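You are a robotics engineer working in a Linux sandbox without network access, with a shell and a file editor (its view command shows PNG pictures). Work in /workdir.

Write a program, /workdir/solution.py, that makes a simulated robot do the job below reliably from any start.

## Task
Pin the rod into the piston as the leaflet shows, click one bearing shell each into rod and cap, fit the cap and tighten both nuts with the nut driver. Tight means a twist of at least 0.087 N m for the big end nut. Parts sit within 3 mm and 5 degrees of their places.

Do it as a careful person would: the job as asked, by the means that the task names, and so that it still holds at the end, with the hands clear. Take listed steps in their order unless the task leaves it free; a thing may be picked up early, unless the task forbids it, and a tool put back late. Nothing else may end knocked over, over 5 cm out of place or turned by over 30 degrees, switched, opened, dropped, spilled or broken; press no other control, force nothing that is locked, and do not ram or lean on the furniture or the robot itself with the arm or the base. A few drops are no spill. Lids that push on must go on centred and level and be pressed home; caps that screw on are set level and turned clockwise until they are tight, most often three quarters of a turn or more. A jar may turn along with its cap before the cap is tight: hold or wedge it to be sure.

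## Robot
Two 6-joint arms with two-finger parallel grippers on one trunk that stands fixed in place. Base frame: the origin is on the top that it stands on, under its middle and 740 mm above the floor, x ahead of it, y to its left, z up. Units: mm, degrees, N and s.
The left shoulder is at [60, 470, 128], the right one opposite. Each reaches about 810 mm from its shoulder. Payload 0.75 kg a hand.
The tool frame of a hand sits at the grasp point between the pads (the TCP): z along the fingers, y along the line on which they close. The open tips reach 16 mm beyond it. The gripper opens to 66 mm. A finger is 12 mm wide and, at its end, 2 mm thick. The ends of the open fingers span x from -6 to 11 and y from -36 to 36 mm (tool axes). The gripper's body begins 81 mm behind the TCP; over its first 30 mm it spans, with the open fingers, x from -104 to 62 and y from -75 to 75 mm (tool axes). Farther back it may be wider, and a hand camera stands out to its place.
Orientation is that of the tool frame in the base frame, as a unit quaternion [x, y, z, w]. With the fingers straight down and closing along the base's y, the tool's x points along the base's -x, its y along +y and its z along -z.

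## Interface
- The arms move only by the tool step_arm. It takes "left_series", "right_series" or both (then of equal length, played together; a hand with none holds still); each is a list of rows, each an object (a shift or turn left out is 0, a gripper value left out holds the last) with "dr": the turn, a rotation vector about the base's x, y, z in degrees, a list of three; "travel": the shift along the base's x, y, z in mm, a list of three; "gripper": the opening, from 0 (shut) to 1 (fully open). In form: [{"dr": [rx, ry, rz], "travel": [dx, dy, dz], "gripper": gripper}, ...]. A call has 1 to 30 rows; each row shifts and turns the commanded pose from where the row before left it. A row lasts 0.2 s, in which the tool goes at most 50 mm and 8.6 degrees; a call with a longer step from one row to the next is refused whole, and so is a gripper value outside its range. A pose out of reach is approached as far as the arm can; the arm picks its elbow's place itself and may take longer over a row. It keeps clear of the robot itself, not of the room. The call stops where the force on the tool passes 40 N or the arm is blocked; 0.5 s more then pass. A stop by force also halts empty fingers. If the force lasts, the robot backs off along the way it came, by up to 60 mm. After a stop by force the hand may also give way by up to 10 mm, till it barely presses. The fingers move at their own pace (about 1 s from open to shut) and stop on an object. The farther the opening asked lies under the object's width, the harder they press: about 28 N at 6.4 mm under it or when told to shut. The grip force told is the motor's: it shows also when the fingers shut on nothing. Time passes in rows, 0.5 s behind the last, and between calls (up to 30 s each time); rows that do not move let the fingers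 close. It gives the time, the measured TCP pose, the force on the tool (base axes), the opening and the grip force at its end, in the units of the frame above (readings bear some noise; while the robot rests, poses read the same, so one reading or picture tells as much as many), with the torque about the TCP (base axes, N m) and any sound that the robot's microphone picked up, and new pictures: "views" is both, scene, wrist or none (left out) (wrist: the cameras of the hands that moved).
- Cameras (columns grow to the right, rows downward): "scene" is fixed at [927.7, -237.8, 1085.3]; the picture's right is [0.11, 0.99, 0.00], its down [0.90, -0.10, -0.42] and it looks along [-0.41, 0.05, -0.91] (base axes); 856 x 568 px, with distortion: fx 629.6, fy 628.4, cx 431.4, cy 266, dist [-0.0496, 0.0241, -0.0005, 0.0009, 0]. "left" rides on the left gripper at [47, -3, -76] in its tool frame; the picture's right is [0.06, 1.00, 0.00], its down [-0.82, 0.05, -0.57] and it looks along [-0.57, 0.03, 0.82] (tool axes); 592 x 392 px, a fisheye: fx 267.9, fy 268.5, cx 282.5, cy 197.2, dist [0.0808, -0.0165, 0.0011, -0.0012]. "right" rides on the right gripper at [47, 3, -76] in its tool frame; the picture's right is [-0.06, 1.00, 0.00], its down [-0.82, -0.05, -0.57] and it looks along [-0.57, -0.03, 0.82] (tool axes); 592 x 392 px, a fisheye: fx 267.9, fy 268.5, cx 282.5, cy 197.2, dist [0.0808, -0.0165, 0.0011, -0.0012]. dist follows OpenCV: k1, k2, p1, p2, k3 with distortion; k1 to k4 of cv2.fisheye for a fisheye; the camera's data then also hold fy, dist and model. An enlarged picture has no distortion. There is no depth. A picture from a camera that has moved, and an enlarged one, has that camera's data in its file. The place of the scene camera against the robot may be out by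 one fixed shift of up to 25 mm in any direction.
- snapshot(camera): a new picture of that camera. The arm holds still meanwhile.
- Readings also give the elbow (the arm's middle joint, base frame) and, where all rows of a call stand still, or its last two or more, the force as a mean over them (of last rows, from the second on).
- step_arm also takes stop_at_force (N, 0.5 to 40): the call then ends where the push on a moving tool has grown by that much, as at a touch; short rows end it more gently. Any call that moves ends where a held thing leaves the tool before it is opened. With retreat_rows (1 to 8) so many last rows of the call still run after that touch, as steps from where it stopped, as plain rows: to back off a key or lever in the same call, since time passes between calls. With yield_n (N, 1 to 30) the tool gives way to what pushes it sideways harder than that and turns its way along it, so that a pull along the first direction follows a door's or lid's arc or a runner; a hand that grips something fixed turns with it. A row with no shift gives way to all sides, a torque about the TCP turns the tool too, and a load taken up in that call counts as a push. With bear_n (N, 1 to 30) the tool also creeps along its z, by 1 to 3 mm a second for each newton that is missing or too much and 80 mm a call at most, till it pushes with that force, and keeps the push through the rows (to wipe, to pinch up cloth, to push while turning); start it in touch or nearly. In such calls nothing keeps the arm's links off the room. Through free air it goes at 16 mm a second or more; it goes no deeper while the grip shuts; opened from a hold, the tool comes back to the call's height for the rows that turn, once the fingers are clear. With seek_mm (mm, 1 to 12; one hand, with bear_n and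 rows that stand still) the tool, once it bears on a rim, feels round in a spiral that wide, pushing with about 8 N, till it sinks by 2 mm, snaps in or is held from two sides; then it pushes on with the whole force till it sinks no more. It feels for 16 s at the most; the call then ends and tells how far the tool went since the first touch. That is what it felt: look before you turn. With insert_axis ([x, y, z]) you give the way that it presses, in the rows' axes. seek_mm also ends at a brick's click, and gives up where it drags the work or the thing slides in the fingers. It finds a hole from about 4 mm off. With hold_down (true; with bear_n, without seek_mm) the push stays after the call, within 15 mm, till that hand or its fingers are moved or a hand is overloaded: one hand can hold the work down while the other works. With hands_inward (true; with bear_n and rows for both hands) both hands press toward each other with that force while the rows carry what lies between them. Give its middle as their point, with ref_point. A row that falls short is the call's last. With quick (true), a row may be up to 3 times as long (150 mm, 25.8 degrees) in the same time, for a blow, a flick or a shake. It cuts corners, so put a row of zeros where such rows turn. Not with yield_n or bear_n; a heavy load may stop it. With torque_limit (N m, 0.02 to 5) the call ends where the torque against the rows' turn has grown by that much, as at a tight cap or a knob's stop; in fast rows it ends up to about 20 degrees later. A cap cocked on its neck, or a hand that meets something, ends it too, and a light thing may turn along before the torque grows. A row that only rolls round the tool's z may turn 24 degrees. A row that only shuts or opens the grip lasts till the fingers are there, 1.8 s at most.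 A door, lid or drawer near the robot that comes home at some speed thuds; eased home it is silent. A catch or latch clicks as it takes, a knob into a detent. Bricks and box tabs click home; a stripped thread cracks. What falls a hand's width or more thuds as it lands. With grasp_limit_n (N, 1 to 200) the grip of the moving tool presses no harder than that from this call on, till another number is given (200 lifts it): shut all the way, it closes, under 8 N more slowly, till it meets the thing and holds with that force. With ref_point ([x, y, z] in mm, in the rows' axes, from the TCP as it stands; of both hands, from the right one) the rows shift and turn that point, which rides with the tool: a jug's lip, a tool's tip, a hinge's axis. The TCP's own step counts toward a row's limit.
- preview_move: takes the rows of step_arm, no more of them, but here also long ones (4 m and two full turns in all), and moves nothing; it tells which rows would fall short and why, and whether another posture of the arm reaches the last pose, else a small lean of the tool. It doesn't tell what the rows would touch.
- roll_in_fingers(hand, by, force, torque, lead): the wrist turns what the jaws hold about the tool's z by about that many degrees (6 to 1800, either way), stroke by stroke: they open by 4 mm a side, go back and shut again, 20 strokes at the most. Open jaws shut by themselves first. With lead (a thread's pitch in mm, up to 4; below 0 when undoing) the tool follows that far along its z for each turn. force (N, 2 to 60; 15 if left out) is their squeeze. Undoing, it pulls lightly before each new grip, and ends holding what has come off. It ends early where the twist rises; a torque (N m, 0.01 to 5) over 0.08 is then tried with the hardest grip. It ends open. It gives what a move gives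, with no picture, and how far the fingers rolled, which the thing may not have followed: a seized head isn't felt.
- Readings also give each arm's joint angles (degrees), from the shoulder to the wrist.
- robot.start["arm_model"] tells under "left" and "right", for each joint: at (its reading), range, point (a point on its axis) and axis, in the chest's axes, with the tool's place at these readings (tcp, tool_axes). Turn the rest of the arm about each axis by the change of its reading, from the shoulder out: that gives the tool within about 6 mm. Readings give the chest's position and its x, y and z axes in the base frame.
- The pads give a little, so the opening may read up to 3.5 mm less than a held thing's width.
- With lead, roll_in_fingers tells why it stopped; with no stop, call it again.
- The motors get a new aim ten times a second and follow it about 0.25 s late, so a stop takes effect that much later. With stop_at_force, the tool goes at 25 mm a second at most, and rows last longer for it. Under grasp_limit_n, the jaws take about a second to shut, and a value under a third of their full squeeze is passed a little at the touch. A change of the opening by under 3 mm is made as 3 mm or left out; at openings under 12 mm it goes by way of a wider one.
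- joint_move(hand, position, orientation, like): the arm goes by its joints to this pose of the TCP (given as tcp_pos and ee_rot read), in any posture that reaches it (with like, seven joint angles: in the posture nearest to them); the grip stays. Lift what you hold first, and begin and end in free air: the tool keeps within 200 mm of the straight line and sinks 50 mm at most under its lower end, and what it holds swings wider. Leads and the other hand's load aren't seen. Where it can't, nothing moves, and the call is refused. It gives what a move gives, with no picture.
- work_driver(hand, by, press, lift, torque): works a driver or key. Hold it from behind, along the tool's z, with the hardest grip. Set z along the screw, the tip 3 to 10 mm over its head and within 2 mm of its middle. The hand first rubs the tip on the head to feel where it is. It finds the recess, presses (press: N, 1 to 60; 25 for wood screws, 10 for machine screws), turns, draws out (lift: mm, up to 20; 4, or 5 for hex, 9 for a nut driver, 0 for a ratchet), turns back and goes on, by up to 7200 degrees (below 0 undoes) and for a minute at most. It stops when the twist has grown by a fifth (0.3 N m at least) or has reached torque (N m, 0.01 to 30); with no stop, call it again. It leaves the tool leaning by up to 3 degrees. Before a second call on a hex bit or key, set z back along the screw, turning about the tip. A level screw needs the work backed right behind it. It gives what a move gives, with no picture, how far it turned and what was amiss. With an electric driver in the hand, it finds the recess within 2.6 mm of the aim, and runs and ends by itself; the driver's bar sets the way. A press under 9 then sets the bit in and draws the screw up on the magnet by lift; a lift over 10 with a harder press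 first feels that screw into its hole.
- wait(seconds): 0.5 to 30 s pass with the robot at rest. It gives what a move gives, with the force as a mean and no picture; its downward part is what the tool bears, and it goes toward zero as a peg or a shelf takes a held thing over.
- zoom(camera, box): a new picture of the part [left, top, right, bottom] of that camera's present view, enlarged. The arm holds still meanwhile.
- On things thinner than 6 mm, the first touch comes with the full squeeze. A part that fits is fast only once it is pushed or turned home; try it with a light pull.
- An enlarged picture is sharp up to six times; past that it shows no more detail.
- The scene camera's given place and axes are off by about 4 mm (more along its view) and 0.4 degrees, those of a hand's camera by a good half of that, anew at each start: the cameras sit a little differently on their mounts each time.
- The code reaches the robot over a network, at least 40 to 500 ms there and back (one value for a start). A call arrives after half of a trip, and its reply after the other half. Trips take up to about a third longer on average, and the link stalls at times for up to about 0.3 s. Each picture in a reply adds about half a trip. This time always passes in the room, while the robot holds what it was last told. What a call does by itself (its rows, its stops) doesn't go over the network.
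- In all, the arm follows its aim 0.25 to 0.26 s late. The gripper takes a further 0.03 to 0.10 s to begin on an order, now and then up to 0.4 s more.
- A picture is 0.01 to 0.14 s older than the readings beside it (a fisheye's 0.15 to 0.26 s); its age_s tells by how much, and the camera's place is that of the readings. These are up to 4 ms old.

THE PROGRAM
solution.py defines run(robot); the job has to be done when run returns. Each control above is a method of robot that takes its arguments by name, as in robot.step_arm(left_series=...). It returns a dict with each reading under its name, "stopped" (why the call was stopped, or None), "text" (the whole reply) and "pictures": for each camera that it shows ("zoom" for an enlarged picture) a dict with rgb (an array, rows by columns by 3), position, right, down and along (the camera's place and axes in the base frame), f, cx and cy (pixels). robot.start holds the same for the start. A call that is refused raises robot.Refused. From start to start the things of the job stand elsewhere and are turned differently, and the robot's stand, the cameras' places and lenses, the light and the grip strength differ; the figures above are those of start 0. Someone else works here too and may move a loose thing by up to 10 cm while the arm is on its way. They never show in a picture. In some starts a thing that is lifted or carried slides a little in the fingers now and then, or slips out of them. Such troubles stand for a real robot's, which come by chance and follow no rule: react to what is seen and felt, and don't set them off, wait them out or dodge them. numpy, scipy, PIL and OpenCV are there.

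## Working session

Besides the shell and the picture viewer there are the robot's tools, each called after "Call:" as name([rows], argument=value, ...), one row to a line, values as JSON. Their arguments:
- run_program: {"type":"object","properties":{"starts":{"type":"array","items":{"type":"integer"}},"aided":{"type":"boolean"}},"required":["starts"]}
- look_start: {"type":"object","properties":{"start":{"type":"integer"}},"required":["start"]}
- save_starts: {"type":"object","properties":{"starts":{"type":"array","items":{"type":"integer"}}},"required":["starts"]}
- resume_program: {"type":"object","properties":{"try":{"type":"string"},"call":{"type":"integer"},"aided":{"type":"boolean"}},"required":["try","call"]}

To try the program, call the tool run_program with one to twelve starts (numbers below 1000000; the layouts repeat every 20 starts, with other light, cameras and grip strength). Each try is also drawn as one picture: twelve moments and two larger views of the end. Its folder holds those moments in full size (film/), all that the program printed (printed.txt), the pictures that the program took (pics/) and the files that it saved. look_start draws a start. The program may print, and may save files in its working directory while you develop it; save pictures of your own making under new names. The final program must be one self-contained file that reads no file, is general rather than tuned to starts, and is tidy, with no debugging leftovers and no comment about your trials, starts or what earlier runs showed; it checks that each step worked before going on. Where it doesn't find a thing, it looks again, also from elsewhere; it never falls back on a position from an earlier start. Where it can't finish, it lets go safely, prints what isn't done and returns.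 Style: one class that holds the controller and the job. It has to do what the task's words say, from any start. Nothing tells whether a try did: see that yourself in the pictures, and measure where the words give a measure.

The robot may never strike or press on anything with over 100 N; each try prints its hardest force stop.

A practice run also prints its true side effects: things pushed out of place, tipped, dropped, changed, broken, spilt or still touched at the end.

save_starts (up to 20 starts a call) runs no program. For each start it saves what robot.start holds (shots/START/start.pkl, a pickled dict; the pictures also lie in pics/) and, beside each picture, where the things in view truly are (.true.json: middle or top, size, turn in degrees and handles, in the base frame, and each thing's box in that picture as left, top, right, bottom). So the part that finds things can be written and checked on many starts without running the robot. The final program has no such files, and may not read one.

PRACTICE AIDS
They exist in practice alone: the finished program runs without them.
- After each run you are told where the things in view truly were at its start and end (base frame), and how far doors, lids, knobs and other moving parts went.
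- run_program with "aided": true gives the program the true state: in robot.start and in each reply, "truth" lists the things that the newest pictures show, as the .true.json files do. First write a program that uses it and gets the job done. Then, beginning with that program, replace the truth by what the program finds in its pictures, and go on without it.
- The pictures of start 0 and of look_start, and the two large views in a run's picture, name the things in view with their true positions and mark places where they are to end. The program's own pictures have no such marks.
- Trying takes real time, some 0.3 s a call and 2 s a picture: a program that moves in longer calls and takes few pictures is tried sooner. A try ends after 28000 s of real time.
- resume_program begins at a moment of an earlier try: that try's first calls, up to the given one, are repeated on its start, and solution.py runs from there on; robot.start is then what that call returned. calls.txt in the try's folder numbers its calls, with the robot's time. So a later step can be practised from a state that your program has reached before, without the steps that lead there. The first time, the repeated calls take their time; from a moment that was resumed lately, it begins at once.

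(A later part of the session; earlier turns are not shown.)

```bash
cd /workdir; sed -n 1,290p src/f_steps.py
```

```text
    # ------------------------------------------------------------ taking and handing on

    def grip_costs(self, side, name, grip, places, way):
        """How awkward each grip is with the thing at each of the places, and shifted along its way from there."""
        poses = (np.array(places)[:, None] @ grip.poses).reshape(-1, 4, 4)
        cost = np.tile(grip.costs, len(places))
        for T, gap, want, weight in ((poses, grip.gap, 3, 1), (backed(poses, 40), grip.gap, 7, 0.6),
                                     *((pose(shift) @ poses, grip.width, 5, 0.6) for shift in way)):
            near = cost < 60
            cost[near] += weight * self.strain(side, T[near], round(gap), [name], want)
            cost[~near] += 20
        return cost.reshape(len(places), -1)

    def grasp(self, side, name, grip, T, sink=0):
        """Comes up to a thing, looks at it and shuts the fingers on it, after they have sunk by so much onto the ground.

        T is the tool's pose in the thing's frame.
        """
        self.travel(side, backed(self.where(name) @ T, 40), gap=grip.gap)
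        if not self.holder(name):
            self.orient(side)
        if not (self.look([side], [name]) or self.look([side, "scene"], [name])):
            self.expect(name, self.on_ground(name) and self.look_tilted([side, "scene"], name))
            raise Unfinished(f"the {name} lies tilted")
        self.arms[side].grip = grip
        self.move(side, backed(self.where(name) @ T, 16))
        self.look([side], [name])
        goal = self.where(name) @ T
        if grip.gap - grip.width < 10:
            self.settle(side, backed(goal, 11), goal[:3, 2], 0.8)
            self.move(side, backed(goal, 6))
        reached = self.settle(side, goal, goal[:3, 2], 0.8) < 3
        if sink:
            self.move(side, pose(-sink * Z) @ goal, 0 * Z)
        if not reached or not max(grip.width - 4.3, 0.45 * grip.width) < self.fingers(side, 0) < grip.width + 2:
            self.arms[side].snags.append(self.posture(side, goal))
            self.unsettle(name, spread(1.5, 2))
            raise Unfinished(f"the fingers missed the {name}")
        pads = pose(PAD - grip.depth * Z)
        slip = twist_of(inv(goal @ pads) @ self.things[side].pose @ pads) * [1, 0, 1, 0.5, 1, 0]
        held = inv(T @ pads @ pose(*slip.reshape(2, 3)) @ inv(pads))
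        self.put(name, held, between_pads(held), side)
        self.reweigh(side)

    def expect(self, name, seen):
        """Breaks a step off if a thing was not seen where it should be."""
        if not seen:
            self.miss_thing(name, "is not where it should be")

    def reweigh(self, side):
        """Notes that the arm will sag differently now that it has taken or left a thing."""
        arm = self.arms[side]
        arm.friction_doubt = arm.friction_doubt + FRICTION_DOUBT

    def loosened(self, name):
        """Notes that a held thing may have shifted between the pads."""
        self.unsettle(name, between_pads(self.things[name].pose))

    def let_go(self, name, doubt, place=None, parent=None):
        """Lets go of a thing, which stays where it is or settles at a place on its new parent."""
        side = self.holder(name)
        if place is None:
            place = inv(self.where(parent)) @ self.where(name)
        self.put(name, place, doubt, parent)
        self.draw_back(side)

    def draw_back(self, side):
        """Opens the fingers and backs away along them."""
        self.bear(side)
        self.fingers(side, self.arms[side].grip.gap)
        self.arms[side].grip = None
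        self.reweigh(side)
        self.move(side, backed(self.things[side].pose, 35))

    def tool_for(self, name, T):
        """The pose of the tool that brings a held thing to this pose."""
        return T @ inv(self.where(name)) @ self.things[self.holder(name)].pose

    def hand_over(self, name, aim):
        """Passes a thing in the air to the other hand, which takes it by a grip that suits the aim."""
        giver, dice, lean = self.holder(name), np.random.default_rng(0), self.handling[name].lean
        taker, grip, held = aim.side, aim.grip, inv(self.things[name].pose)
        costs = aim.costs + clash(self.arms[giver].grip, held[None], grip, grip.poses)[0]
        first, tilt, second = dice.uniform(0, (360, lean, 360), (20000, 3)).T
        places = spin(2, first) @ spin(1, tilt) @ spin(2, second)
        places[:, :3, 3] = dice.uniform((300, -200, 140), (580, 200, 480), (len(places), 3))
        places = self.arms[giver].base @ places
        places = places[joint_room(self.posture(giver, places @ held)) > 5]
        room = clearance(places, self.body(name), self.surroundings(giver, [taker]), 40)
        own, choices = short_of(room, 40, 6) + places[:, 2, 3] / 100 + short_of(places[:, 0, 3], -130, 40), []
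        for k in np.argsort(costs)[:30]:
            if choices and costs[k] + 4 > min(choice[0] for choice in choices):
                break
            ends = [(giver, places @ held), (taker, places @ grip.poses[k]), (taker, backed(places @ grip.poses[k], 40))]
            postures = np.array([self.posture(side, T) for side, T in ends])
            cost = short_of(joint_room(postures), 25, 10).sum(0) + self.effort(giver, ends[0][1], self.arms[giver].posture)
            cost += self.effort(taker, ends[1][1], aim.postures[k]) / 2 + own
            good = np.argsort(cost)[:150]
            cost = costs[k] + cost[good] + sum(self.strain(side, T[good], 66, [name], 20) for side, T in ends)
            choices += [(c + self.crowding(taker, *postures[:, n]), k, places[n]) for c, n in sorted(zip(cost, good))[:10]]
        _, k, place = min(choices, key=lambda choice: choice[0])
        self.travel(giver, place @ held, margin=25)
        self.bear(giver)
        self.grasp(taker, name, grip, grip.poses[k])
        self.draw_back(giver)
        self.park(giver)
        self.expect(name, self.look([taker], [name]) or self.look([taker, "scene"], [name]))

    def crowding(self, side, others, *postures):
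        """How near an arm in these postures comes to the other arm in its posture, the two hands apart."""
        arm, boxes = self.arms[side], self.arm_boxes(OTHER[side], others)
        room = np.minimum(arm_clearance(side, np.array(postures) + arm.offsets, arm.base, obstacles(boxes), 40),
                          clearance(self.true_pose(side, np.array(postures)), hand_body(66), obstacles(boxes[:2]), 40))
        return short_of(room, 40, 10).sum()

    def free_spots(self, name, rest):
        """Poses in which a held thing could be put down on the board, and how awkward each is."""
        side, dice = self.holder(name), np.random.default_rng(0)
        held = only(self.arms[side].grip, inv(self.things[name].pose)[None], [0.0])
        spots = spin(2, dice.uniform(0, 360, 40000)) @ rest
        spots[:, :3, 3] += dice.uniform((-130, -300, BOARD_TOP), (70, 300, BOARD_TOP), (len(spots), 3))
        spots = spots[joint_room(self.posture(side, spots @ held.poses[0])) > 6]
        body = bundled(box_points(self.models[name].boxes, 18), 0.0)
        cost = short_of(clearance(spots, body, self.surroundings(side, (OTHER[side], "ground")), 20), 20, 4)
        spots, cost = spots[cost < 8][:1500], cost[cost < 8][:1500]
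        cost += self.grip_costs(side, name, held, spots, [25 * Z])[:, 0]
        cost += self.effort(side, spots @ held.poses[0], self.arms[side].posture)
        good = np.argsort(cost)[:500]
        return spots[good], cost[good]

    def put_down(self, name, spot, rest):
        """Lowers a held thing onto the board and lets go of it."""
        side = self.holder(name)
        self.travel(side, self.tool_for(name, pose(25 * Z) @ spot))
        if name not in self.lost:
            self.look([side], [name])
        for height in (7, -1):
            self.advance(name, pose(height * Z) @ spot, -Z)
        place = flattened(self.where(name) @ inv(rest)) @ pose(BOARD_TOP * Z) @ rest
        self.let_go(name, in_world(spread((1, 1, 0.3), (0.3, 0.3, 2)), spot), place)

    def lay_aside(self, name):
        """Puts a held thing on a free spot of the board, turned as it is."""
        rest = pose(turn=turn_of(self.where(name)))
        rest[2, 3] = -apply(rest, box_points(self.models[name].boxes, 999))[:, 2].min()
        spots = self.free_spots(name, rest)[0]
        self.check(len(spots), f"there is no place to lay the {name} down")
        self.put_down(name, spots[0], rest)

    def stand(self, name, rest, aims):
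        """Puts a held thing on the board where it is easy to take again by the grip of one of the aims."""
        spots, cost = self.free_spots(name, rest)
        retaking = []
        for aim in aims:
            costs = aim.costs + grounded(aim.grip, rest)
            few = np.argsort(costs)[:8]
            grip = only(aim.grip, aim.grip.poses[few], aim.costs[few])
            retaking.append(self.grip_costs(aim.side, name, grip, spots, [25 * Z]) + (aim.side != self.holder(name))
                            + self.effort(aim.side, spots[:, None] @ grip.poses, aim.postures[few]))
        cost += np.concatenate(retaking, 1).min(1)
        self.check(len(cost) and cost.min() < 90, f"there is no place to stand the {name}")
        self.put_down(name, spots[cost.argmin()], rest)

    def lift(self, name, way):
        """Lifts a thing that the fingers have just taken by these shifts, and sees how they hold it."""
        side = self.holder(name)
        start = self.things[side].pose
        self.move(side, pose(5 * unit(way[0])) @ start, 0 * Z)
        for shift in way:
            self.glide(side, pose(shift) @ start, 14)
        self.loosened(name)
        self.expect(name, self.look([side], [name]) or self.look([side, "scene"], [name]))

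    def pull_free(self, name):
        """Lifts a held part gently off what it is in or on; one that is caught there is left there."""
        side = self.holder(name)
        for _ in range(12):
            if clearance(self.where(name)[None], self.body(name), self.surroundings(side, [OTHER[side]]), 8) >= 8:
                return
            if self.advance(name, pose(5 * Z) @ self.where(name), Z) > 3.7:
                self.let_go(name, spread(1, 1))
                return self.lost.add(name)

    def effort(self, side, poses, postures):
        """How far an arm has to go from poses to postures, as a cost; a wrist that must swing round counts the most."""
        moves = self.posture(side, poses.reshape(-1, 4, 4)).reshape(*poses.shape[:-2], 6) - postures
        return np.linalg.norm(moves * LEVERS, axis=-1) / 500 + short_of(150, np.abs(moves).max(-1), 30)

    def endings(self, name, kinds, places, before):
        """Aims: for each hand and kind of grip, what it costs at least to bring a thing to one of the places, and how."""
        out = []
        for side, grip in kinds:
            costs = self.grip_costs(side, name, grip, places, before)
            best = costs.argmin(0)
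            out.append(Record(side=side, grip=grip, costs=costs.min(0), best=best,
                              postures=self.posture(side, np.array(places)[best] @ grip.poses)))
        return out

    def regrips(self, name, side, grip, aims):
        """The ways from a hand's grip to the grips of the aims, by a rest on the board or from hand to hand."""
        rests = self.handling[name].rests
        for rest in rests:
            retaking = min((aim.costs + grounded(aim.grip, rest)).min() for aim in aims)
            yield Record(costs=grounded(grip, rest) + retaking + 12, go=functools.partial(self.stand, name, rest, aims))
        for aim in aims:
            few = np.argsort(aim.costs)[:40]
            few = few[aim.costs[few] < LIMIT]
            if not rests and aim.side != side and len(few):
                yield Record(costs=(aim.costs[few] + clash(grip, grip.poses, aim.grip, aim.grip.poses[few])).min(1) + 7,
                             go=functools.partial(self.hand_over, name, aim))

    def relayed(self, name, aims):
        """Aims that are one change of grip away from the given ones."""
        out = []
        for side, grip in itertools.product(SIDES, self.handling[name].relays):
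            ways = [way.costs for way in self.regrips(name, side, grip, aims)]
            if ways:
                out.append(Record(side=side, grip=grip, costs=grip.costs + np.min(ways, 0),
                                  postures=np.tile(PARKING[side], (len(grip.poses), 1))))
        return out

    def choose(self, name, lift, places, before):
        """The easiest way to get a thing to one of the places: which hand takes it how, and what comes next.

        The shifts of lift lead it off its place, those of before off the new one.
        """
        how, holder, here = self.handling[name], self.holder(name), self.where(name)
        aims = self.endings(name, itertools.product(SIDES, how.finals), places, before)
        if holder:
            relays = [(holder, only(self.arms[holder].grip, inv(self.things[name].pose)[None], np.zeros(1)))]
            direct = self.endings(name, relays * relays[0][1].final, places, before)
        else:
            relays, direct = itertools.product(SIDES, how.relays), aims

        def taking(side, grip):
            return np.zeros(1) if holder else self.grip_costs(side, name, grip, [here], lift)[0]

        plans = [Record(side=aim.side, grip=aim.grip, go=None, best=aim.best, costs=aim.costs + taking(aim.side, aim.grip)
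                        + self.effort(aim.side, here @ aim.grip.poses, aim.postures)) for aim in direct]
        starts = []
        for side, grip in relays:
            costs = taking(side, grip)
            few = np.argsort(costs)[:40]
            few = few[costs[few] < LIMIT]
            starts += [(side, only(grip, grip.poses[few], costs[few]))] * bool(len(few))
        for depth, enough in enumerate((7, 22)):
            if starts and not any(plan.costs.min() < enough for plan in plans):
                aims = self.relayed(name, aims) if depth else aims
                plans += [Record(side=side, grip=grip, go=way.go, costs=grip.costs + way.costs)
                          for side, grip in starts for way in self.regrips(name, side, grip, aims) if aims]
        plan = min(plans, key=lambda plan: plan.costs.min(), default=None)
        return plan if plan and plan.costs.min() < LIMIT else None

    def fetch(self, name, lift, places, before):
        """Gets a thing into a hand that can bring it to one of the places; returns the hand and the place's number."""
        for _ in range(7):
            self.locate(name)
            if self.on_ground(name):
                lift = [25 * Z]
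            plan = self.choose(name, lift, places, before)
            if self.eases(name, plan, places, before):
                continue
            self.check(plan, f"no hand can bring the {name} to its place")
            k = plan.costs.argmin()
            self.park(OTHER[plan.side])
            if not self.holder(name):
                self.grasp(plan.side, name, plan.grip, plan.grip.poses[k])
                self.lift(name, lift)
            if plan.go is None:
                return plan.side, plan.best[k]
            plan.go()
        raise Unfinished(f"the {name} does not come to lie right in a hand")

    def eases(self, name, plan, places, before):
        """Moves a part for which there is no good plan, if that can be done with more ease; tells whether so."""
        limit = plan.costs.min() - 12 if plan else LIMIT
        if self.holder(name):
            if not plan:
                self.lay_aside(name)
            return not plan
        if name in NUTS:
            return self.on_ground(name) and limit > 14 and self.shift_nut(name, places, before, limit)
        return (not plan or self.on_ground(name) and limit > 20) and self.take_askew(name, limit - 8 * bool(plan))

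    def on_ground(self, name):
        """Whether a part lies on the bare board or table."""
        corners = self.corners(name)
        return not self.holder(name) and not self.at_home(name) and corners[:, 2].min() < ground_at(corners.mean(0)) + 6
```

```bash
cd /workdir; sed -n 290,470p src/f_steps.py; sed -n 400,585p src/e_job.py
```

```text
    def sift(self, side, name, gap, angles, poses_for, costs_of):
        """Improves random rows of angles for a grip in a tight place; returns the least cost, the hand and that row."""
        dice = np.random.default_rng(0)
        room = joint_room(self.posture(side, poses_for(angles)), JOINT_ENDS)
        angles = angles[np.argsort(room < 0, kind="stable")[:2500]]
        for jitter in (6, 3, 1.5, 0):
            poses = poses_for(angles)
            cost = costs_of(angles) + sum(self.strain(side, T, gap, [name], 3, 400, JOINT_ENDS)
                                          for T in (pose(2 * Z) @ poses, backed(poses, 40)))
            angles = np.repeat(angles[np.argsort(cost)[:20]], 40, 0) + dice.normal(0, jitter, (800, 4)) * [1, 1, 1, 0]
        return cost.min(), side, angles[:1]

    def shift_nut(self, name, places, before, limit):
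        """Moves a nut from a tight place to an open one, if a slanted grip costs less than the limit; tells whether so."""
        dice, here, middle, gap = np.random.default_rng(0), self.where(name), self.corners(name).mean(0), 17
        place = np.r_[middle[:2], ground_at(middle)]
        angles = np.c_[dice.uniform((0, 0, -28), (360, 62, 28), (40000, 3)), dice.choice((0, 180), 40000)]
        cost, side, angles = min(self.sift(side, name, gap, angles, functools.partial(slanted_poses, place, gap),
                                           lambda rows: short_of(15, np.abs(rows[:, 2]), 5)) for side in SIDES)
        if cost < limit:
            self.park(OTHER[side])
            grip = Record(width=11.5, gap=gap, depth=1.5, final=False)
            self.grasp(side, name, grip, inv(here) @ slanted_poses(place, gap, angles)[0], sink=2.5)
            self.lost.add(name)
            self.glide(side, backed(self.things[side].pose, 30), 8, 0 * Z)
            aims = self.endings(name, itertools.product(SIDES, self.handling[name].finals), places, before)
            self.stand(name, pose(-place) @ here, aims + self.relayed(name, aims))
        return cost < limit

    def skewed_grip(self, side, name, grip):
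        """The cost of the best grip of a kind that is turned off its usual poses, the hand, the grip and its pose when shut."""
        dice, here, gap = np.random.default_rng(0), self.where(name), min(grip.gap + 12, 66)
        own = obstacles([(here, self.models[name].boxes)])

        def poses_for(angles):
            return skewed_poses(here @ grip.poses[angles[:, 3].astype(int)], grip.depth, angles)

        def costs_of(angles):
            poses = poses_for(angles)
            return (np.square(angles[:, :3] / (12, 45, 6)).sum(1) + short_of(clearance(poses, hand_body(gap), own, 3), 3, 0.8)
                    + self.strain(side, pose(25 * Z) @ poses, round(grip.width), [name], 3, 400, JOINT_ENDS))

        angles = np.c_[dice.normal(0, (20, 50, 6), (40000, 3)), dice.integers(len(grip.poses), size=40000)]
        cost, side, angles = self.sift(side, name, gap, angles, poses_for, costs_of)
        grip, shut = Record(**dict(vars(grip), gap=gap, final=False)), inv(here) @ poses_for(angles * [0, 1, 0, 1])[0]
        return Record(cost=cost + grip.costs.min(), side=side, grip=grip, open=inv(here) @ poses_for(angles)[0], shut=shut)

    def take_askew(self, name, limit):
        """Takes a part with the fingers askew, so that it turns square to them as they shut, if that costs under the limit."""
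        kinds = [grip for grip in self.handling[name].relays if grip.width > 5]
        best = min((self.skewed_grip(side, name, grip) for side in SIDES for grip in kinds), key=lambda choice: choice.cost)
        if best.cost < limit:
            self.park(OTHER[best.side])
            self.grasp(best.side, name, best.grip, best.open)
            self.put(name, inv(best.shut), between_pads(inv(best.shut), 2.5), best.side)
            self.lift(name, [25 * Z])
        return best.cost < limit

    def locate(self, name):
        """Finds a part that is not where it was, or whose place is known only roughly."""
        if name not in self.lost:
            return
        if self.holder(name) and not self.find_in_hand(name):
            self.lay_aside(name)
        found = (self.holder(name) or name in self.things and not self.on_ground(name) and self.look_under(name)
                 or any(self.inspect(name, place) or name not in NUTS and k < 5 and self.inspect_leaning(name, place)
                        for k, place in enumerate(apart(self.likely_places(name), 8))))
        if not found:
            raise Missing(f"the {name} is not to be found")
        self.lost.discard(name)

    def look_under(self, name):
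        """Looks for a part where it was last, a little higher, and in what it may have sunk into from there."""
        corners = self.corners(name)
        lasts = self.where(name) @ (WITHIN_SIXTH if name == "driver" else spin(2, [0]))
        drops = np.arange(-10, min(corners[:, 2].min(), 65), 5)
        corners = np.r_[corners + 18 * Z, corners - (drops[-1] + 10) * Z]
        side = self.look_over(corners.mean(0), 110)
        views = [self.view(camera, corners) for camera in (side, "scene") if camera]
        return self.rediscover(views, name, [pose(-drop * Z) @ T for drop in drops for T in lasts],
                               functools.partial(in_world, spread((1.5, 1.5, 2.5), 3)), least=0.68)

    def look_tilted(self, cameras, name):
        """Looks whether a part on the ground lies tilted about where it was thought to lie."""
        corners = self.corners(name)
        middle = pose(corners.mean(0))
        views = [self.view(camera, np.r_[corners - 6, corners + 6]) for camera in cameras]
        poses = [middle @ pose(turn=(x, y, 0)) @ inv(middle) @ self.where(name) for x in (-14, 0, 14) for y in (-14, 0, 14)]
        return self.rediscover(views, name, poses, functools.partial(in_world, spread(2.5, 6)))

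    def inspect(self, name, place):
        """Looks from close by for a part that lies near a place."""
        distance, reach, size = (80, 16, 30) if name in NUTS else (140, 85, 125)
        place = np.r_[place[:2], ground_at(place)]
        box = place + box_points(np.array([(-size, size, -size, size, 0, size / 2)]), 999)
        cameras = filter(None, (self.look_over(place + 5 * Z, distance), "scene"))
        return any(self.search(self.view(camera, box), name, place, reach) for camera in cameras)

    def inspect_leaning(self, name, place):
        """Looks for a part that leans on something near a place: first from above, then for its depth from a hand."""
        for side in SIDES:
            self.park(side)
        place, last = np.r_[place[:2], ground_at(place)], self.where(name)
        box = place + box_points(np.array([(-130, 130, -130, 130, 0, 120)]), 999)
        guesses = self.guess_poses(self.view("scene", box), name, place)
        if not guesses:
            return False
        ray = unit(self.where("scene camera")[:3, 3] - place)
        self.put(name, pose(15 * ray) @ guesses[0], spread(1, 1))
        corners = np.r_[self.corners(name) - 35 * ray, self.corners(name) + 35 * ray]
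        side = self.look_over(corners.mean(0), 150)
        views = [self.view(camera, corners) for camera in (side, "scene") if camera]
        self.put(name, last, spread(1, 1))
        poses = [pose(shift * ray) @ T for T in guesses for shift in range(-24, 61, 12)]
        return bool(side) and self.rediscover(views, name, poses, functools.partial(in_world, spread(4.5, 5)), least=0.68)

    def likely_places(self, name):
        """Where a part may lie: under where it was, where the scene camera shows something, and then all over the table."""
        if name in self.things:
            yield self.corners(name).mean(0)
        for side in SIDES:
            self.park(side)
        view, others = self.view("scene"), [other for other in PARTS if other != name and other in self.things]
        if name in NUTS:
            yield from self.nut_spots(view, set(others) & set(NUTS))[:3]
        else:
            known = [*map(self.corners, others), *self.backdrop.parts]
            yield from [place for _, place in changed_spots(view.picture, self.backdrop.picture, self.where("scene camera"), known)[:4]]
        for y, x in itertools.product((-85, 85, -255, 255, -425, 425), (-40, 120, -200)):
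            if name in NUTS:
                side = self.look_over(np.array([x, y, BOARD_TOP + 5]), 190)
                yield from self.nut_spots(self.view(side), set(others) & set(NUTS))[:2] if side else ()
            else:
                yield np.array([x, y, 0])

    def sits(self, name, places, shift, turn):
        """Whether a part that no hand holds lies so near one of these places."""
        self.locate(name)
        return not self.holder(name) and self.near(name, places, shift, turn)

    def attach(self, name, parent):
        """Notes that a part which has been found by itself sits on another."""
        if self.things[name].parent != parent:
            self.put(name, inv(self.where(parent)) @ self.where(name), spread(0.5, 1), parent)

    def bring(self, name, T, way, points, tolerance=0.5):
        """Settles a held thing at a pose, so that these points of it lie true across the way."""
        return self.settle(self.holder(name), self.tool_for(name, T), way, tolerance, apply(self.things[name].pose, points))

    def advance(self, name, T, way, force=0):
        """Moves a held thing straight on to a pose; returns how far it stayed behind along the way."""
        self.move(self.holder(name), self.tool_for(name, T), force * way)
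        return (T - self.where(name))[:3, 3] @ way

    def feed(self, name, places, way, forces):
        """Moves a held thing on through these poses, pushing harder where it sticks; tells whether it came through."""
        forces = list(forces)
        for T in places:
            while self.advance(name, T, way, forces[0]) > 1.9:
                del forces[0]
                if not forces:
                    return False
        return True

    def handier(self, costs, poses):
        """The hand and the pose that cost least, given the costs of the poses for each hand; parks the other hand."""
        side = min(SIDES, key=lambda side: costs[side].min() + 2 * (norm(self.arms[side].posture - PARKING[side]) < 5))
        self.park(OTHER[side])
        return side, poses[costs[side].argmin()]

    def point_at(self, name, point, tilts):
        """Brings the shut fingertips of the handier arm over a point of a thing; returns the arm and its pose on the thing."""
        poses = pokes(apply(self.where(name), point), -Z, tilts, range(0, 360, 15)).poses
        side, T = self.handier({side: self.strain(side, pose(4 * Z) @ poses, 0, want=4)
                                + self.strain(side, pose(25 * Z) @ poses, 0, want=12) for side in SIDES}, poses)
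        self.travel(side, pose(25 * Z) @ T, gap=0)
        return side, inv(self.where(name)) @ T
            self.unsettle(camera, spread(0.12, 0.02))

    def pause(self):
        """Lets the arms come to rest, since pictures are older than the readings."""
        self.take_in(self.robot.wait(seconds=0.5))

    def view(self, camera, points=None):
        """A new picture of a camera, enlarged on these points of the world."""
        lens = self.lenses[camera]
        if points is None:
            picture = self.robot.snapshot(camera=camera)["pictures"][camera]
            picture = straightened(picture) if camera == "scene" else picture
        else:
            size = np.array(lens["rgb"].shape[1::-1])
            pixels = project(lens, apply(inv(self.where(camera + " camera")), points)).clip(0, size)
            half = np.maximum(np.ptp(pixels, axis=0).max() / 2 + 6, size / 12 if camera == "scene" else 55)
            half = np.minimum(half, size / 2 if camera == "scene" else 170)
            middle = ((pixels.min(0) + pixels.max(0)) / 2).clip(half, size - half)
            box = np.r_[middle - half, middle + half].round().astype(int).tolist()
            picture = self.robot.zoom(camera=camera, box=box)["pictures"]["zoom"]
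        return Record(picture=picture, carrier=camera + " camera", mount=np.eye(4))

    def body(self, name):
        return bundled(box_points(self.models[name].boxes, 9), 0.0)

    def corners(self, name):
        return apply(self.where(name), box_points(self.models[name].boxes, 999))

    def match(self, views, names, marks, seeds):
        """Fits the named things, and the cameras to the marks; the share tells how well the worst of them shows."""
        seen = [*names, *(view.carrier for view in views)]
        free = list(dict.fromkeys(link for name in seen for link in lineage(self.things, name)))
        rows = np.concatenate([self.twist_rows(name) for name in free])
        prior, best = rows @ self.doubt @ rows.T, None
        for seed in range(seeds):
            result = fit(views, self.things, free, prior, {*names, *marks}, seed)
            best = result if best is None or result.score > best.score else best
            met = np.array([best.match.get(name, (0, 0)) for name in names or marks])
            best.share = met[:, 0].min() if names else met[:, 1].sum() / max(sum(met[:, 1] / met[:, 0].clip(0.01)), 1)
            if best.share > 0.75:
                break
        return best

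    def recognise(self, views, names, marks=("board",), least=0.6):
        """Learns from the views if the named things all show as they should; returns those that do not."""
        for name in set(map(self.root, names)):
            self.unsettle(name, spread(0.06, 0.06))
        result = self.match(views, names, marks, 6)
        if result.share > least:
            self.learn(result)
        return [name for name in names if result.match.get(name, (0, 0))[0] <= least]

    def rediscover(self, views, name, poses, doubt, parent=None, least=0.66):
        """Tries these poses for a thing, and takes the best if it shows as it should."""
        things, known, found = dict(self.things), self.doubt.copy(), []
        for T in poses:
            self.put(name, T, doubt(T), parent)
            found.append((self.match(views, [name], ("board",), 1), T))
        found = [(result, T) for result, T in found if result.share > least and result.match[name][1] > 30]
        if found:
            result, T = max(found, key=lambda pair: pair[0].share * np.sqrt(pair[0].match[name][1]))
            self.put(name, T, doubt(T), parent)
            self.learn(result)
            self.unsettle(name, doubt(T) / 4)
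        else:
            self.things, self.doubt = things, known
        return bool(found)

    def find_in_hand(self, name):
        """Looks for a thing that has slid or turned between the pads."""
        side, held = self.things[name].parent, self.things[name].pose
        tool, corners = self.things[side].pose, apply(held, box_points(self.models[name].boxes, 999))
        reach = min(np.ptp(corners, axis=0).max() / 2.5, 20)
        box = np.array([corners.min(0) - reach, corners.max(0) + reach]).clip((-45, -35, -15), (45, 35, 45))
        view = self.view(side, apply(tool, box_points(box.T.reshape(1, 6), 99)))
        plane, slides = pose(PAD - 4 * Z, (90, 0, 0)), np.linspace(-reach, reach, 41)
        found = search_plane(view.picture, inv(plane) @ self.things[side + " camera"].pose, self.models[name].shape,
                             inv(plane) @ held, slides, slides, np.arange(-60, 61, 3), 2, 12,
                             [(self.things[side].shape, inv(plane))])
        sunk = [pose(-share * reach * tool[2, :3] * [1, 0, 1]) @ held for share in (0, 0.25, 0.5)]
        return self.rediscover([view], name, sunk + [plane @ T for T, _ in found], lambda T: between_pads(T, 2), side)

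    def look(self, cameras, names, points=None, marks=("board",), turned=()):
        """Takes enlarged pictures of the named things and learns where they are; tells whether they were there.

        Those that are also named as turned are six-sided, and may be turned any way about their z.
        """
        self.pause()
        points = np.concatenate([self.corners(name) for name in names]) if points is None else points
        views = [self.view(camera, points) for camera in cameras]
        self.find_turns(views, names, marks, turned)
        astray = self.recognise(views, names, marks)
        if not astray:
            return True
        camera = views[0].carrier
        expected = {name: inv(self.where(camera)) @ self.where(name) for name in names}
        self.follow_board()
        for name in set(map(self.root, astray)):
            if self.things[name].parent in SIDES:
                self.find_in_hand(name)
            else:
                self.unsettle(name, spread(1.2, 1.5))
        for name, T in expected.items():
            self.check(self.near(name, self.where(camera) @ T, 12, 12), f"the {name} has moved")
        self.find_turns(views, names, marks, turned)
        return not self.recognise(views, names, marks)

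    def find_turns(self, views, names, marks, turned):
        """Gives each six-sided thing that may have turned about its z the turn that suits the views best."""
        for name in turned:
            thing, scores = self.things[name], []
            poses = thing.pose @ WITHIN_SIXTH
            self.unsettle(name, spread(0, (0, 0, 4)))
            for T in poses:
                thing.pose = T
                scores.append(self.match(views, names, marks, 1).score)
            thing.pose = poses[np.argmax(scores)]

    def search(self, view, name, place, reach):
        """Looks in a view for a part that rests on the board or the table within reach of a place."""
        camera, shape, step = self.where(view.carrier), self.models[name].shape, reach / 22
        xs, ys = place[:2, None] + np.arange(-22, 23) * step
        tolerance = int(np.clip(round(0.5 * step * view.picture["f"] / norm(camera[:3, 3] - place)), 1, 6))
        last, found = self.where(name) if name in self.things else np.eye(4), []
        for ground in {ground_at((x, y)) for x in xs[::11] for y in ys[::11]}:
            for rest, period in RESTS[name.split()[0]]:
                size = np.linalg.norm(apply(rest, shape.points)[:, :2], axis=1).max()
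                yaws = np.arange(-period / 2, period / 2, np.clip(np.degrees(step / size), 3, 10))
                yaws += turn_of(flattened(last @ inv(rest)))[2]
                found += [(score, T) for T, score in search_plane(view.picture, camera, shape, pose(ground * Z) @ rest, xs, ys, yaws, tolerance, 4)
                          if ground_at(apply(T @ inv(rest), 0 * Z)) == ground]
        poses = [T for _, T in sorted(found, key=lambda pair: -pair[0])[:10]]
        flat = spread((step + 0.7, step + 0.7, 0.2), (0.3, 0.3, 5))
        return self.rediscover([view], name, poses, functools.partial(in_world, flat), least=0.7)

    def guess_poses(self, view, name, place):
        """The few poses, turned any way, at which a part near a place suits a view best; their depth is unsure."""
        camera, last, found = self.where(view.carrier), self.where(name), []
        known = [(thing.shape, self.where(other)) for other, thing in self.things.items()
                 if thing.shape is not None and name not in lineage(self.things, other)]
        doubt = spread(3, 5) + block_diag(144 * np.outer(*[unit(camera[:3, 3] - place)] * 2), np.zeros((3, 3)))
        for T in search_space(view.picture, camera, self.models[name].shape, place, 85, 30, known):
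            self.put(name, T, in_world(doubt, T))
            result = self.match([view], [name], ("board",), 1)
            if result.share > 0.52:
                T = min(result.poses[name] @ HALVES, key=lambda T: norm(turn_of(inv(last) @ T)))
                found.append((result.share * np.sqrt(result.match[name][1]), T))
        self.put(name, last, spread(1, 1))
        return [T for _, T in sorted(found, key=lambda pair: -pair[0])[:4]]

    # ------------------------------------------------------------ moving

    def play(self, side, commands, gaps=(), **options):
        """Sends commanded postures as rows, some with a new gap; returns the last reply, early if a call was stopped."""
        arm, rows, gaps = self.arms[side], [], dict(gaps)
        for k, T in enumerate(tool_pose(side, np.array(commands))):
            travel, turn = T[:3, 3] - arm.command[:3, 3], turn_of(T @ inv(arm.command))
            count = int(max(norm(travel) / 48, norm(turn) / 8.3) / (3 if options.get("quick") else 1)) + 1
            travel, turn = np.round(travel / count, 1), np.round(turn / count, 2)
            still = norm(travel) < 0.15 and norm(turn) < 0.025
            rows += [{} if still else {"travel": travel.tolist(), "dr": turn.tolist()} for _ in range(count)]
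            if gaps.get(k) is not None:
                rows[-count]["gripper"] = float(np.clip(gaps[k] / 66, 0, 1))
            if not still:
                arm.command = pose(arm.command[:3, 3] + count * travel, turn_of(pose(turn=count * turn) @ arm.command))
        for part in np.array_split(rows, -(-len(rows) // 30)):
            reply = self.take_in(self.robot.step_arm(**{side + "_series": list(part)}, **options))
            if reply["stopped"]:
                arm.command = tool_pose(side, arm.posture)
                break
        return reply

    def holding(self, side, posture):
        """The command that just holds the arm and its load in a posture."""
        command = posture - sag(posture) + self.arms[side].bias
        for name, (weight, height) in LOADS.items():
            if self.holder(name) == side:
                middle = apply(inv(self.things[side].pose) @ self.where(name), height * Z)
                command += give(side, posture, weight * tool_pose(side, posture)[2, :3], middle)
        return command

    def commands(self, side, way):
        """The commands that bring the joints to these postures in turn, in spite of their sag and friction."""
        arm = self.arms[side]
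        moves = np.diff(np.r_[[arm.posture], way], axis=0)
        rest = np.array([self.holding(side, posture) for posture in way])
```

```bash
cd /workdir; grep -n "def driver_model" -A22 src/b_models.py; grep -n "def prism\|def hexagon\|def nut_model" -A10 src/b_models.py | head -60; cat /tmp/p51.py; cat dev/dv.py | head -120
```

```text
146:def driver_model():
147-    """Its origin is the mouth of the socket, whose corners point along x; z runs up to the handle."""
148-    lobes = arc(1, count=36) * (1 - 0.07 * np.cos(np.radians(np.arange(36) * 60)))[:, None]
149-    handle = [lift(lobes * r, 2, z) for r, z in ((8.5, 39.2), (14.9, 45.9), (14.9, 91.8), (11.4, 98))]
150-    return model([loft(handle, crease=40, bare=(1, 2)), lathe([(4.3, 18.4), (4.3, 39.2)], 2, bare=(0,)),
151-                  lathe([(7.8, 0), (7.8, 18.4), (6.3, 19.9)], 2, step=1, crease=60)],
152-                 [(-15, 15, -15, 15, 39, 98), (-7.5, 7.5, -7.5, 7.5, 0, 39)])
153-
154-
155-def leaflet_model():
156-    """Its frame lies in its face: the origin is the middle of the foot edge and z runs up the page."""
157-    card = block(-2, 0, -210, 210, 0, 304, step=6)
158-    return model([trimmed(card, card.points[:, 0] > -0.5), marking(rectangle(-202, 202, 7, 273), 0, 0.1, 1, step=8)],
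159-                 [(-8, 0, -210, 210, 0, 304), (-90, 0, -210, 210, 0, 130)])
160-
161-
162-ON_SIDE = spin(1, 90)
163-RESTS = {  # the poses in which a part lies on flat ground, each with the turn after which it looks the same
164-    "piston": [(pose(-BOARD_TOP * Z), 180)], "rod": [(pose((52, 0, 10)) @ ON_SIDE, 360)],
165-    "pin": [(pose(9 * Z, -90 * Z), 180), (pose(28 * Z, -90 * Y), 1)],
166-    "cap": [(pose((14, 0, 10)) @ ON_SIDE, 360), (spin(0, 180), 180), (pose(29 * Z), 180)],
167-    "shell": [(pose((14, 0, 10.2)) @ ON_SIDE, 360), (spin(0, 180), 180), (pose(23.5 * Z), 180)],
168-    "driver": [(pose((0, 55, 13.8), 90 * X), 360)], "nut": [(np.eye(4), 60), (pose((0, -4.5, 5), 90 * Z) @ ON_SIDE, 180)]}
136:def hexagon(across, height):
137-    """Its flats face along x."""
138-    return lift(arc(across / np.sqrt(3), 30, 390, 6), 2, height)
139-
140-
141:def nut_model():
142-    holes = [marking(arc(3.27, count=24), 2, height, side, step=0.5) for height, side in ((0, -1), (NUT_HEIGHT, 1))]
143-    return model([loft([hexagon(10, 0), hexagon(10, NUT_HEIGHT)], step=0.5), *holes], (-5, 5, -5.5, 5.5, 0, NUT_HEIGHT))
144-
145-
146-def driver_model():
147-    """Its origin is the mouth of the socket, whose corners point along x; z runs up to the handle."""
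148-    lobes = arc(1, count=36) * (1 - 0.07 * np.cos(np.radians(np.arange(36) * 60)))[:, None]
149-    handle = [lift(lobes * r, 2, z) for r, z in ((8.5, 39.2), (14.9, 45.9), (14.9, 91.8), (11.4, 98))]
150-    return model([loft(handle, crease=40, bare=(1, 2)), lathe([(4.3, 18.4), (4.3, 39.2)], 2, bare=(0,)),
151-                  lathe([(7.8, 0), (7.8, 18.4), (6.3, 19.9)], 2, step=1, crease=60)],
import glob,re,sys
for f in sorted(glob.glob('/workdir/runs/06[4-9]_start*/log.txt')):
    L=open(f).read().split('\n'); on=False
    for l in L:
        if '=== STEP' in l: on='tightening' in l; step=l.split()[4]; out=[]; gap=tr=None; done=False
        if not on or done: continue
        if 'fingers' in l and ' 0 ->' in l: gap=l.split()[6]
        if ' travel ' in l: tr=' '.join(l.split()[3:8])+' y'+re.search(r'at \[\s*(\S+)\s+(\S+)',l).group(2)
        if ' settle ' in l: st=l.split()[4]+'/'+l.split()[6]; T=tr
        if 'advance driver' in l: out.append(f"{st}:{l.split('short ')[1].split()[0]}"); st=''
        if 'TROUBLE' in l: out.append('TROUBLE')
        if ' arc ' in l or 'to be found' in l: print(f.split('/')[3],step,gap,T,' '.join(out)); done=True
"""dev wrapper: logging, checkpoints, overlays"""
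import pickle, time, os, glob
from tools import *
from rec import Rec
import core
np.set_printoptions(precision=2,suppress=True,linewidth=200)
def describe(T):
    z=T[:3,2]; return 'tilt %.0f head %.0f'%(np.degrees(np.arccos(np.clip(-z[2],-1,1))),np.degrees(np.arctan2(z[1],z[0])))+' x '+str(T[:3,0])+' at '+str(T[:3,3].round(0))
class Dev(PistonJob):
    overlays=True; time_limit=2800
    def log(s,*a):
        with open('log.txt','a') as f: print(f'[{s.robot.n-1} t{getattr(s,"t",0):.0f}]',*a,file=f)
    def take_in(s,r):
        s.t=r['t']; s.reply=r
        if s.t>s.time_limit: s.log('TIME LIMIT'); raise TimeoutError('dev time limit')
        for l in r.get('text','').split('\n'):
            if any(w in l for w in ('sound','click','thud','crack','heard')): s.log('SOUND',l,repr(r.get('heard')))
        if r.get('stopped'): s.log('STOP',r['stopped'])
        return super().take_in(r)
    def match(s,*a,**o):
        s.last_fit=super().match(*a,**o); return s.last_fit
    def draw(s,views,names,marks,f=None,tag=''):
        th={n:Record(**vars(t)) for n,t in s.things.items()}
        if f:
            for n in f.poses: th[n].pose=f.poses[n]
        for v in views:
            order=[*names,*marks]; order+=[n for n in th if th[n].shape is not None and n not in order]
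            B=[(th[n].shape if n in (*names,*marks) else blind(th[n].shape),world_pose(th,n)) for n in order]
            im=np.concatenate([v.picture['rgb'],overlay(v.picture,world_pose(th,v.carrier),B,1,6)],1)
            Image.fromarray(im).save(f'look_{s.robot.n-1:04d}_{v.carrier.split()[0]}{tag}.jpg',quality=88)
    def recognise(s,views,names,marks=('board',),**o):
        t=time.process_time(); ok=super().recognise(views,names,marks,**o); f=s.last_fit
        s.log('look',' '.join(v.carrier.split()[0] for v in views),'ok' if not ok and f.share>0.6 else 'FAIL',' '.join(f'{n}:{a:.2f}/{b}' for n,(a,b) in f.match.items()),f'{time.process_time()-t:.1f}s')
        for k,n in enumerate(f.poses):
            if n!='scene camera' and np.abs(f.twists[6*k:6*k+6]).max()>0.6: s.log('     ',n,f.twists[6*k:6*k+6])
        if s.overlays: s.draw(views,names,marks,f)
        return ok
    def rediscover(s,views,name,*a,**o):
        t=time.process_time(); b=s.things.get(name); ok=super().rediscover(views,name,*a,**o)
        s.log('rediscover',name,ok,twist_of(inv(b.pose)@s.things[name].pose) if ok and b else '',f'{time.process_time()-t:.1f}s')
        if s.overlays and s.things.get(name): s.draw(views,[name],('board',),None,'_re')
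        return ok
    def settle(s,side,goal,*a,**o):
        n=s.robot.n; m=super().settle(side,goal,*a,**o); s.log('settle',side,f'{m:.2f} in {s.robot.n-n}'); return m
    def fingers(s,side,gap,*a,**o):
        g=super().fingers(side,gap,*a,**o); s.log('fingers',side,gap,'->',g,'force',s.reply[side+'_gripper_force']); return g
    def move(s,side,goal,push=None):
        a=s.arms[side]; aim=s.posture(side,goal); moves=aim-a.posture
        r=super().move(side,goal,push)
        if push is not None and np.any(push): s.log('   push',push,'miss',s.miss(side,goal,PAD),'at',apply(s.things[side].pose,PAD),'F',r[side+'_ft_force'])
        with open('moves.pkl','ab') as f: pickle.dump(dict(n=s.robot.n-1,side=side,aim=aim,moves=moves,push=push,cmd=posture_for(side,a.command),q=a.posture,bias=a.bias,play=a.play,held=[n for n in PARTS if n in s.things and s.holder(n)==side]),f)
        return r
    def choose(s,name,*a,**o):
        t=time.process_time(); c=super().choose(name,*a,**o)
        if c is None: s.log('choose',name,'NONE 0.0',f'{time.process_time()-t:.1f}s'); return c
        s.log('choose',name,c.side[0]+(c.go.func.__name__[0] if c.go else 'd'),round(float(c.costs.min()),1),c.grip.width,describe(s.where(name)@c.grip.poses[c.costs.argmin()]),f'{time.process_time()-t:.1f}s'); return c
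    def advance(s,name,T,way,*a,**o):
        r=super().advance(name,T,way,*a,**o); s.log('advance',name,'to',T[:3,3],'short %.1f'%r,'off',twist_of(inv(T)@s.where(name))); return r
    def travel(s,side,goal,*a,**o):
        t=time.process_time(); n=s.robot.n; super().travel(side,goal,*a,**o); s.log('travel',side,describe(s.things[side].pose),f'{time.process_time()-t:.1f}s')
    def save(s,tag):
        d={k:v for k,v in vars(s).items() if k not in('robot','reply','models','last_fit','handling')}
        pickle.dump(d,open(f'ck_{tag}.pkl','wb')); s.log('checkpoint',tag)
    done=0; stop_at=99
    def steps(s):
        for k,(text,step) in enumerate(super().steps()):
            if s.done<=k<s.stop_at: s.log('=== STEP',k,text); yield text,step
    def attempt(s,step,tries):
        def logged():
            try: return step()
            except Exception as e:
                import traceback; s.log('TROUBLE',repr(e),' < '.join(f'{f.name}:{f.lineno}' for f in traceback.extract_tb(e.__traceback__)[::-1][:5])); raise
        r=super().attempt(logged,tries)
        if not r and step!=s.withdraw: s.done+=1; s.save(f's{s.done}')
        return r
    def offset(s,name,T):
        o=super().offset(name,T)
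        if norm(o[1])<15 and norm(o[0])<30: s.log('   offset',name,o.ravel())
        return o
    def rod_offset(s): o=super().rod_offset(); s.log('   rod offset',o); return o
    def stroke(s,side,centre,T,angle,*a):
        g=super().stroke(side,centre,T,angle,*a); s.log('stroke',angle,'gap',g); return g
    def widest_arc(s,*a):
        r=super().widest_arc(*a); s.log('arc',r[0],describe(r[1]),r[2]); return r
    def follow_board(s):
        b=s.arms['left'].base; super().follow_board(); s.log('follow_board',twist_of(b@inv(s.arms['left'].base)))
    def inspect(s,name,place):
        s.log('inspect',name,np.round(place)); return super().inspect(name,place)
    def shift_nut(s,name,*a):
        s.log('shift',name,s.where(name)[:3,3]); r=super().shift_nut(name,*a); s.log('shifted',r,s.where(name)[:3,3]); return r
    def sift(s,side,name,gap,angles,poses_for,costs_of):
        t=time.process_time(); r=super().sift(side,name,gap,angles,poses_for,costs_of); T=poses_for(r[2])[0]; s.log('sift',name,side,gap,'%.1f'%r[0],r[2][0].round(),describe(T),s.posture(side,T).round(),f'{time.process_time()-t:.1f}s'); return r
    def locate(s,name):
        l=name in s.lost; super().locate(name)
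        if l: s.log('located',name,twist_of(s.where(name)))
    def off(s,side,goal): return twist_of(inv(goal)@s.things[side].pose)
    def shot(s,camera,points=None,tag=''):
        v=s.view(camera,points); Image.fromarray(v.picture['rgb']).save(f'shot_{s.robot.n-1:04d}_{camera}{tag}.jpg',quality=90); return v
def begin(robot,ck=None):
    robot=Rec(robot); J=Dev(robot)
    if ck:
        d=pickle.load(open(ck,'rb')); vars(J).update(d)
        robot.n=int([l for l in open(os.path.dirname(ck)+'/log.txt') if l.strip().endswith('checkpoint '+os.path.basename(ck)[3:-4])][0][1:].split()[0])+1
        for a in J.arms.values():
            if np.shape(getattr(a,'friction_doubt',0))!=(12,12): a.friction_doubt=FRICTION_DOUBT; a.bias=a.bias*0; a.play=a.play*0
        for n in J.things:
            if n in J.models: J.things[n].shape=J.models[n].shape
    return J
```

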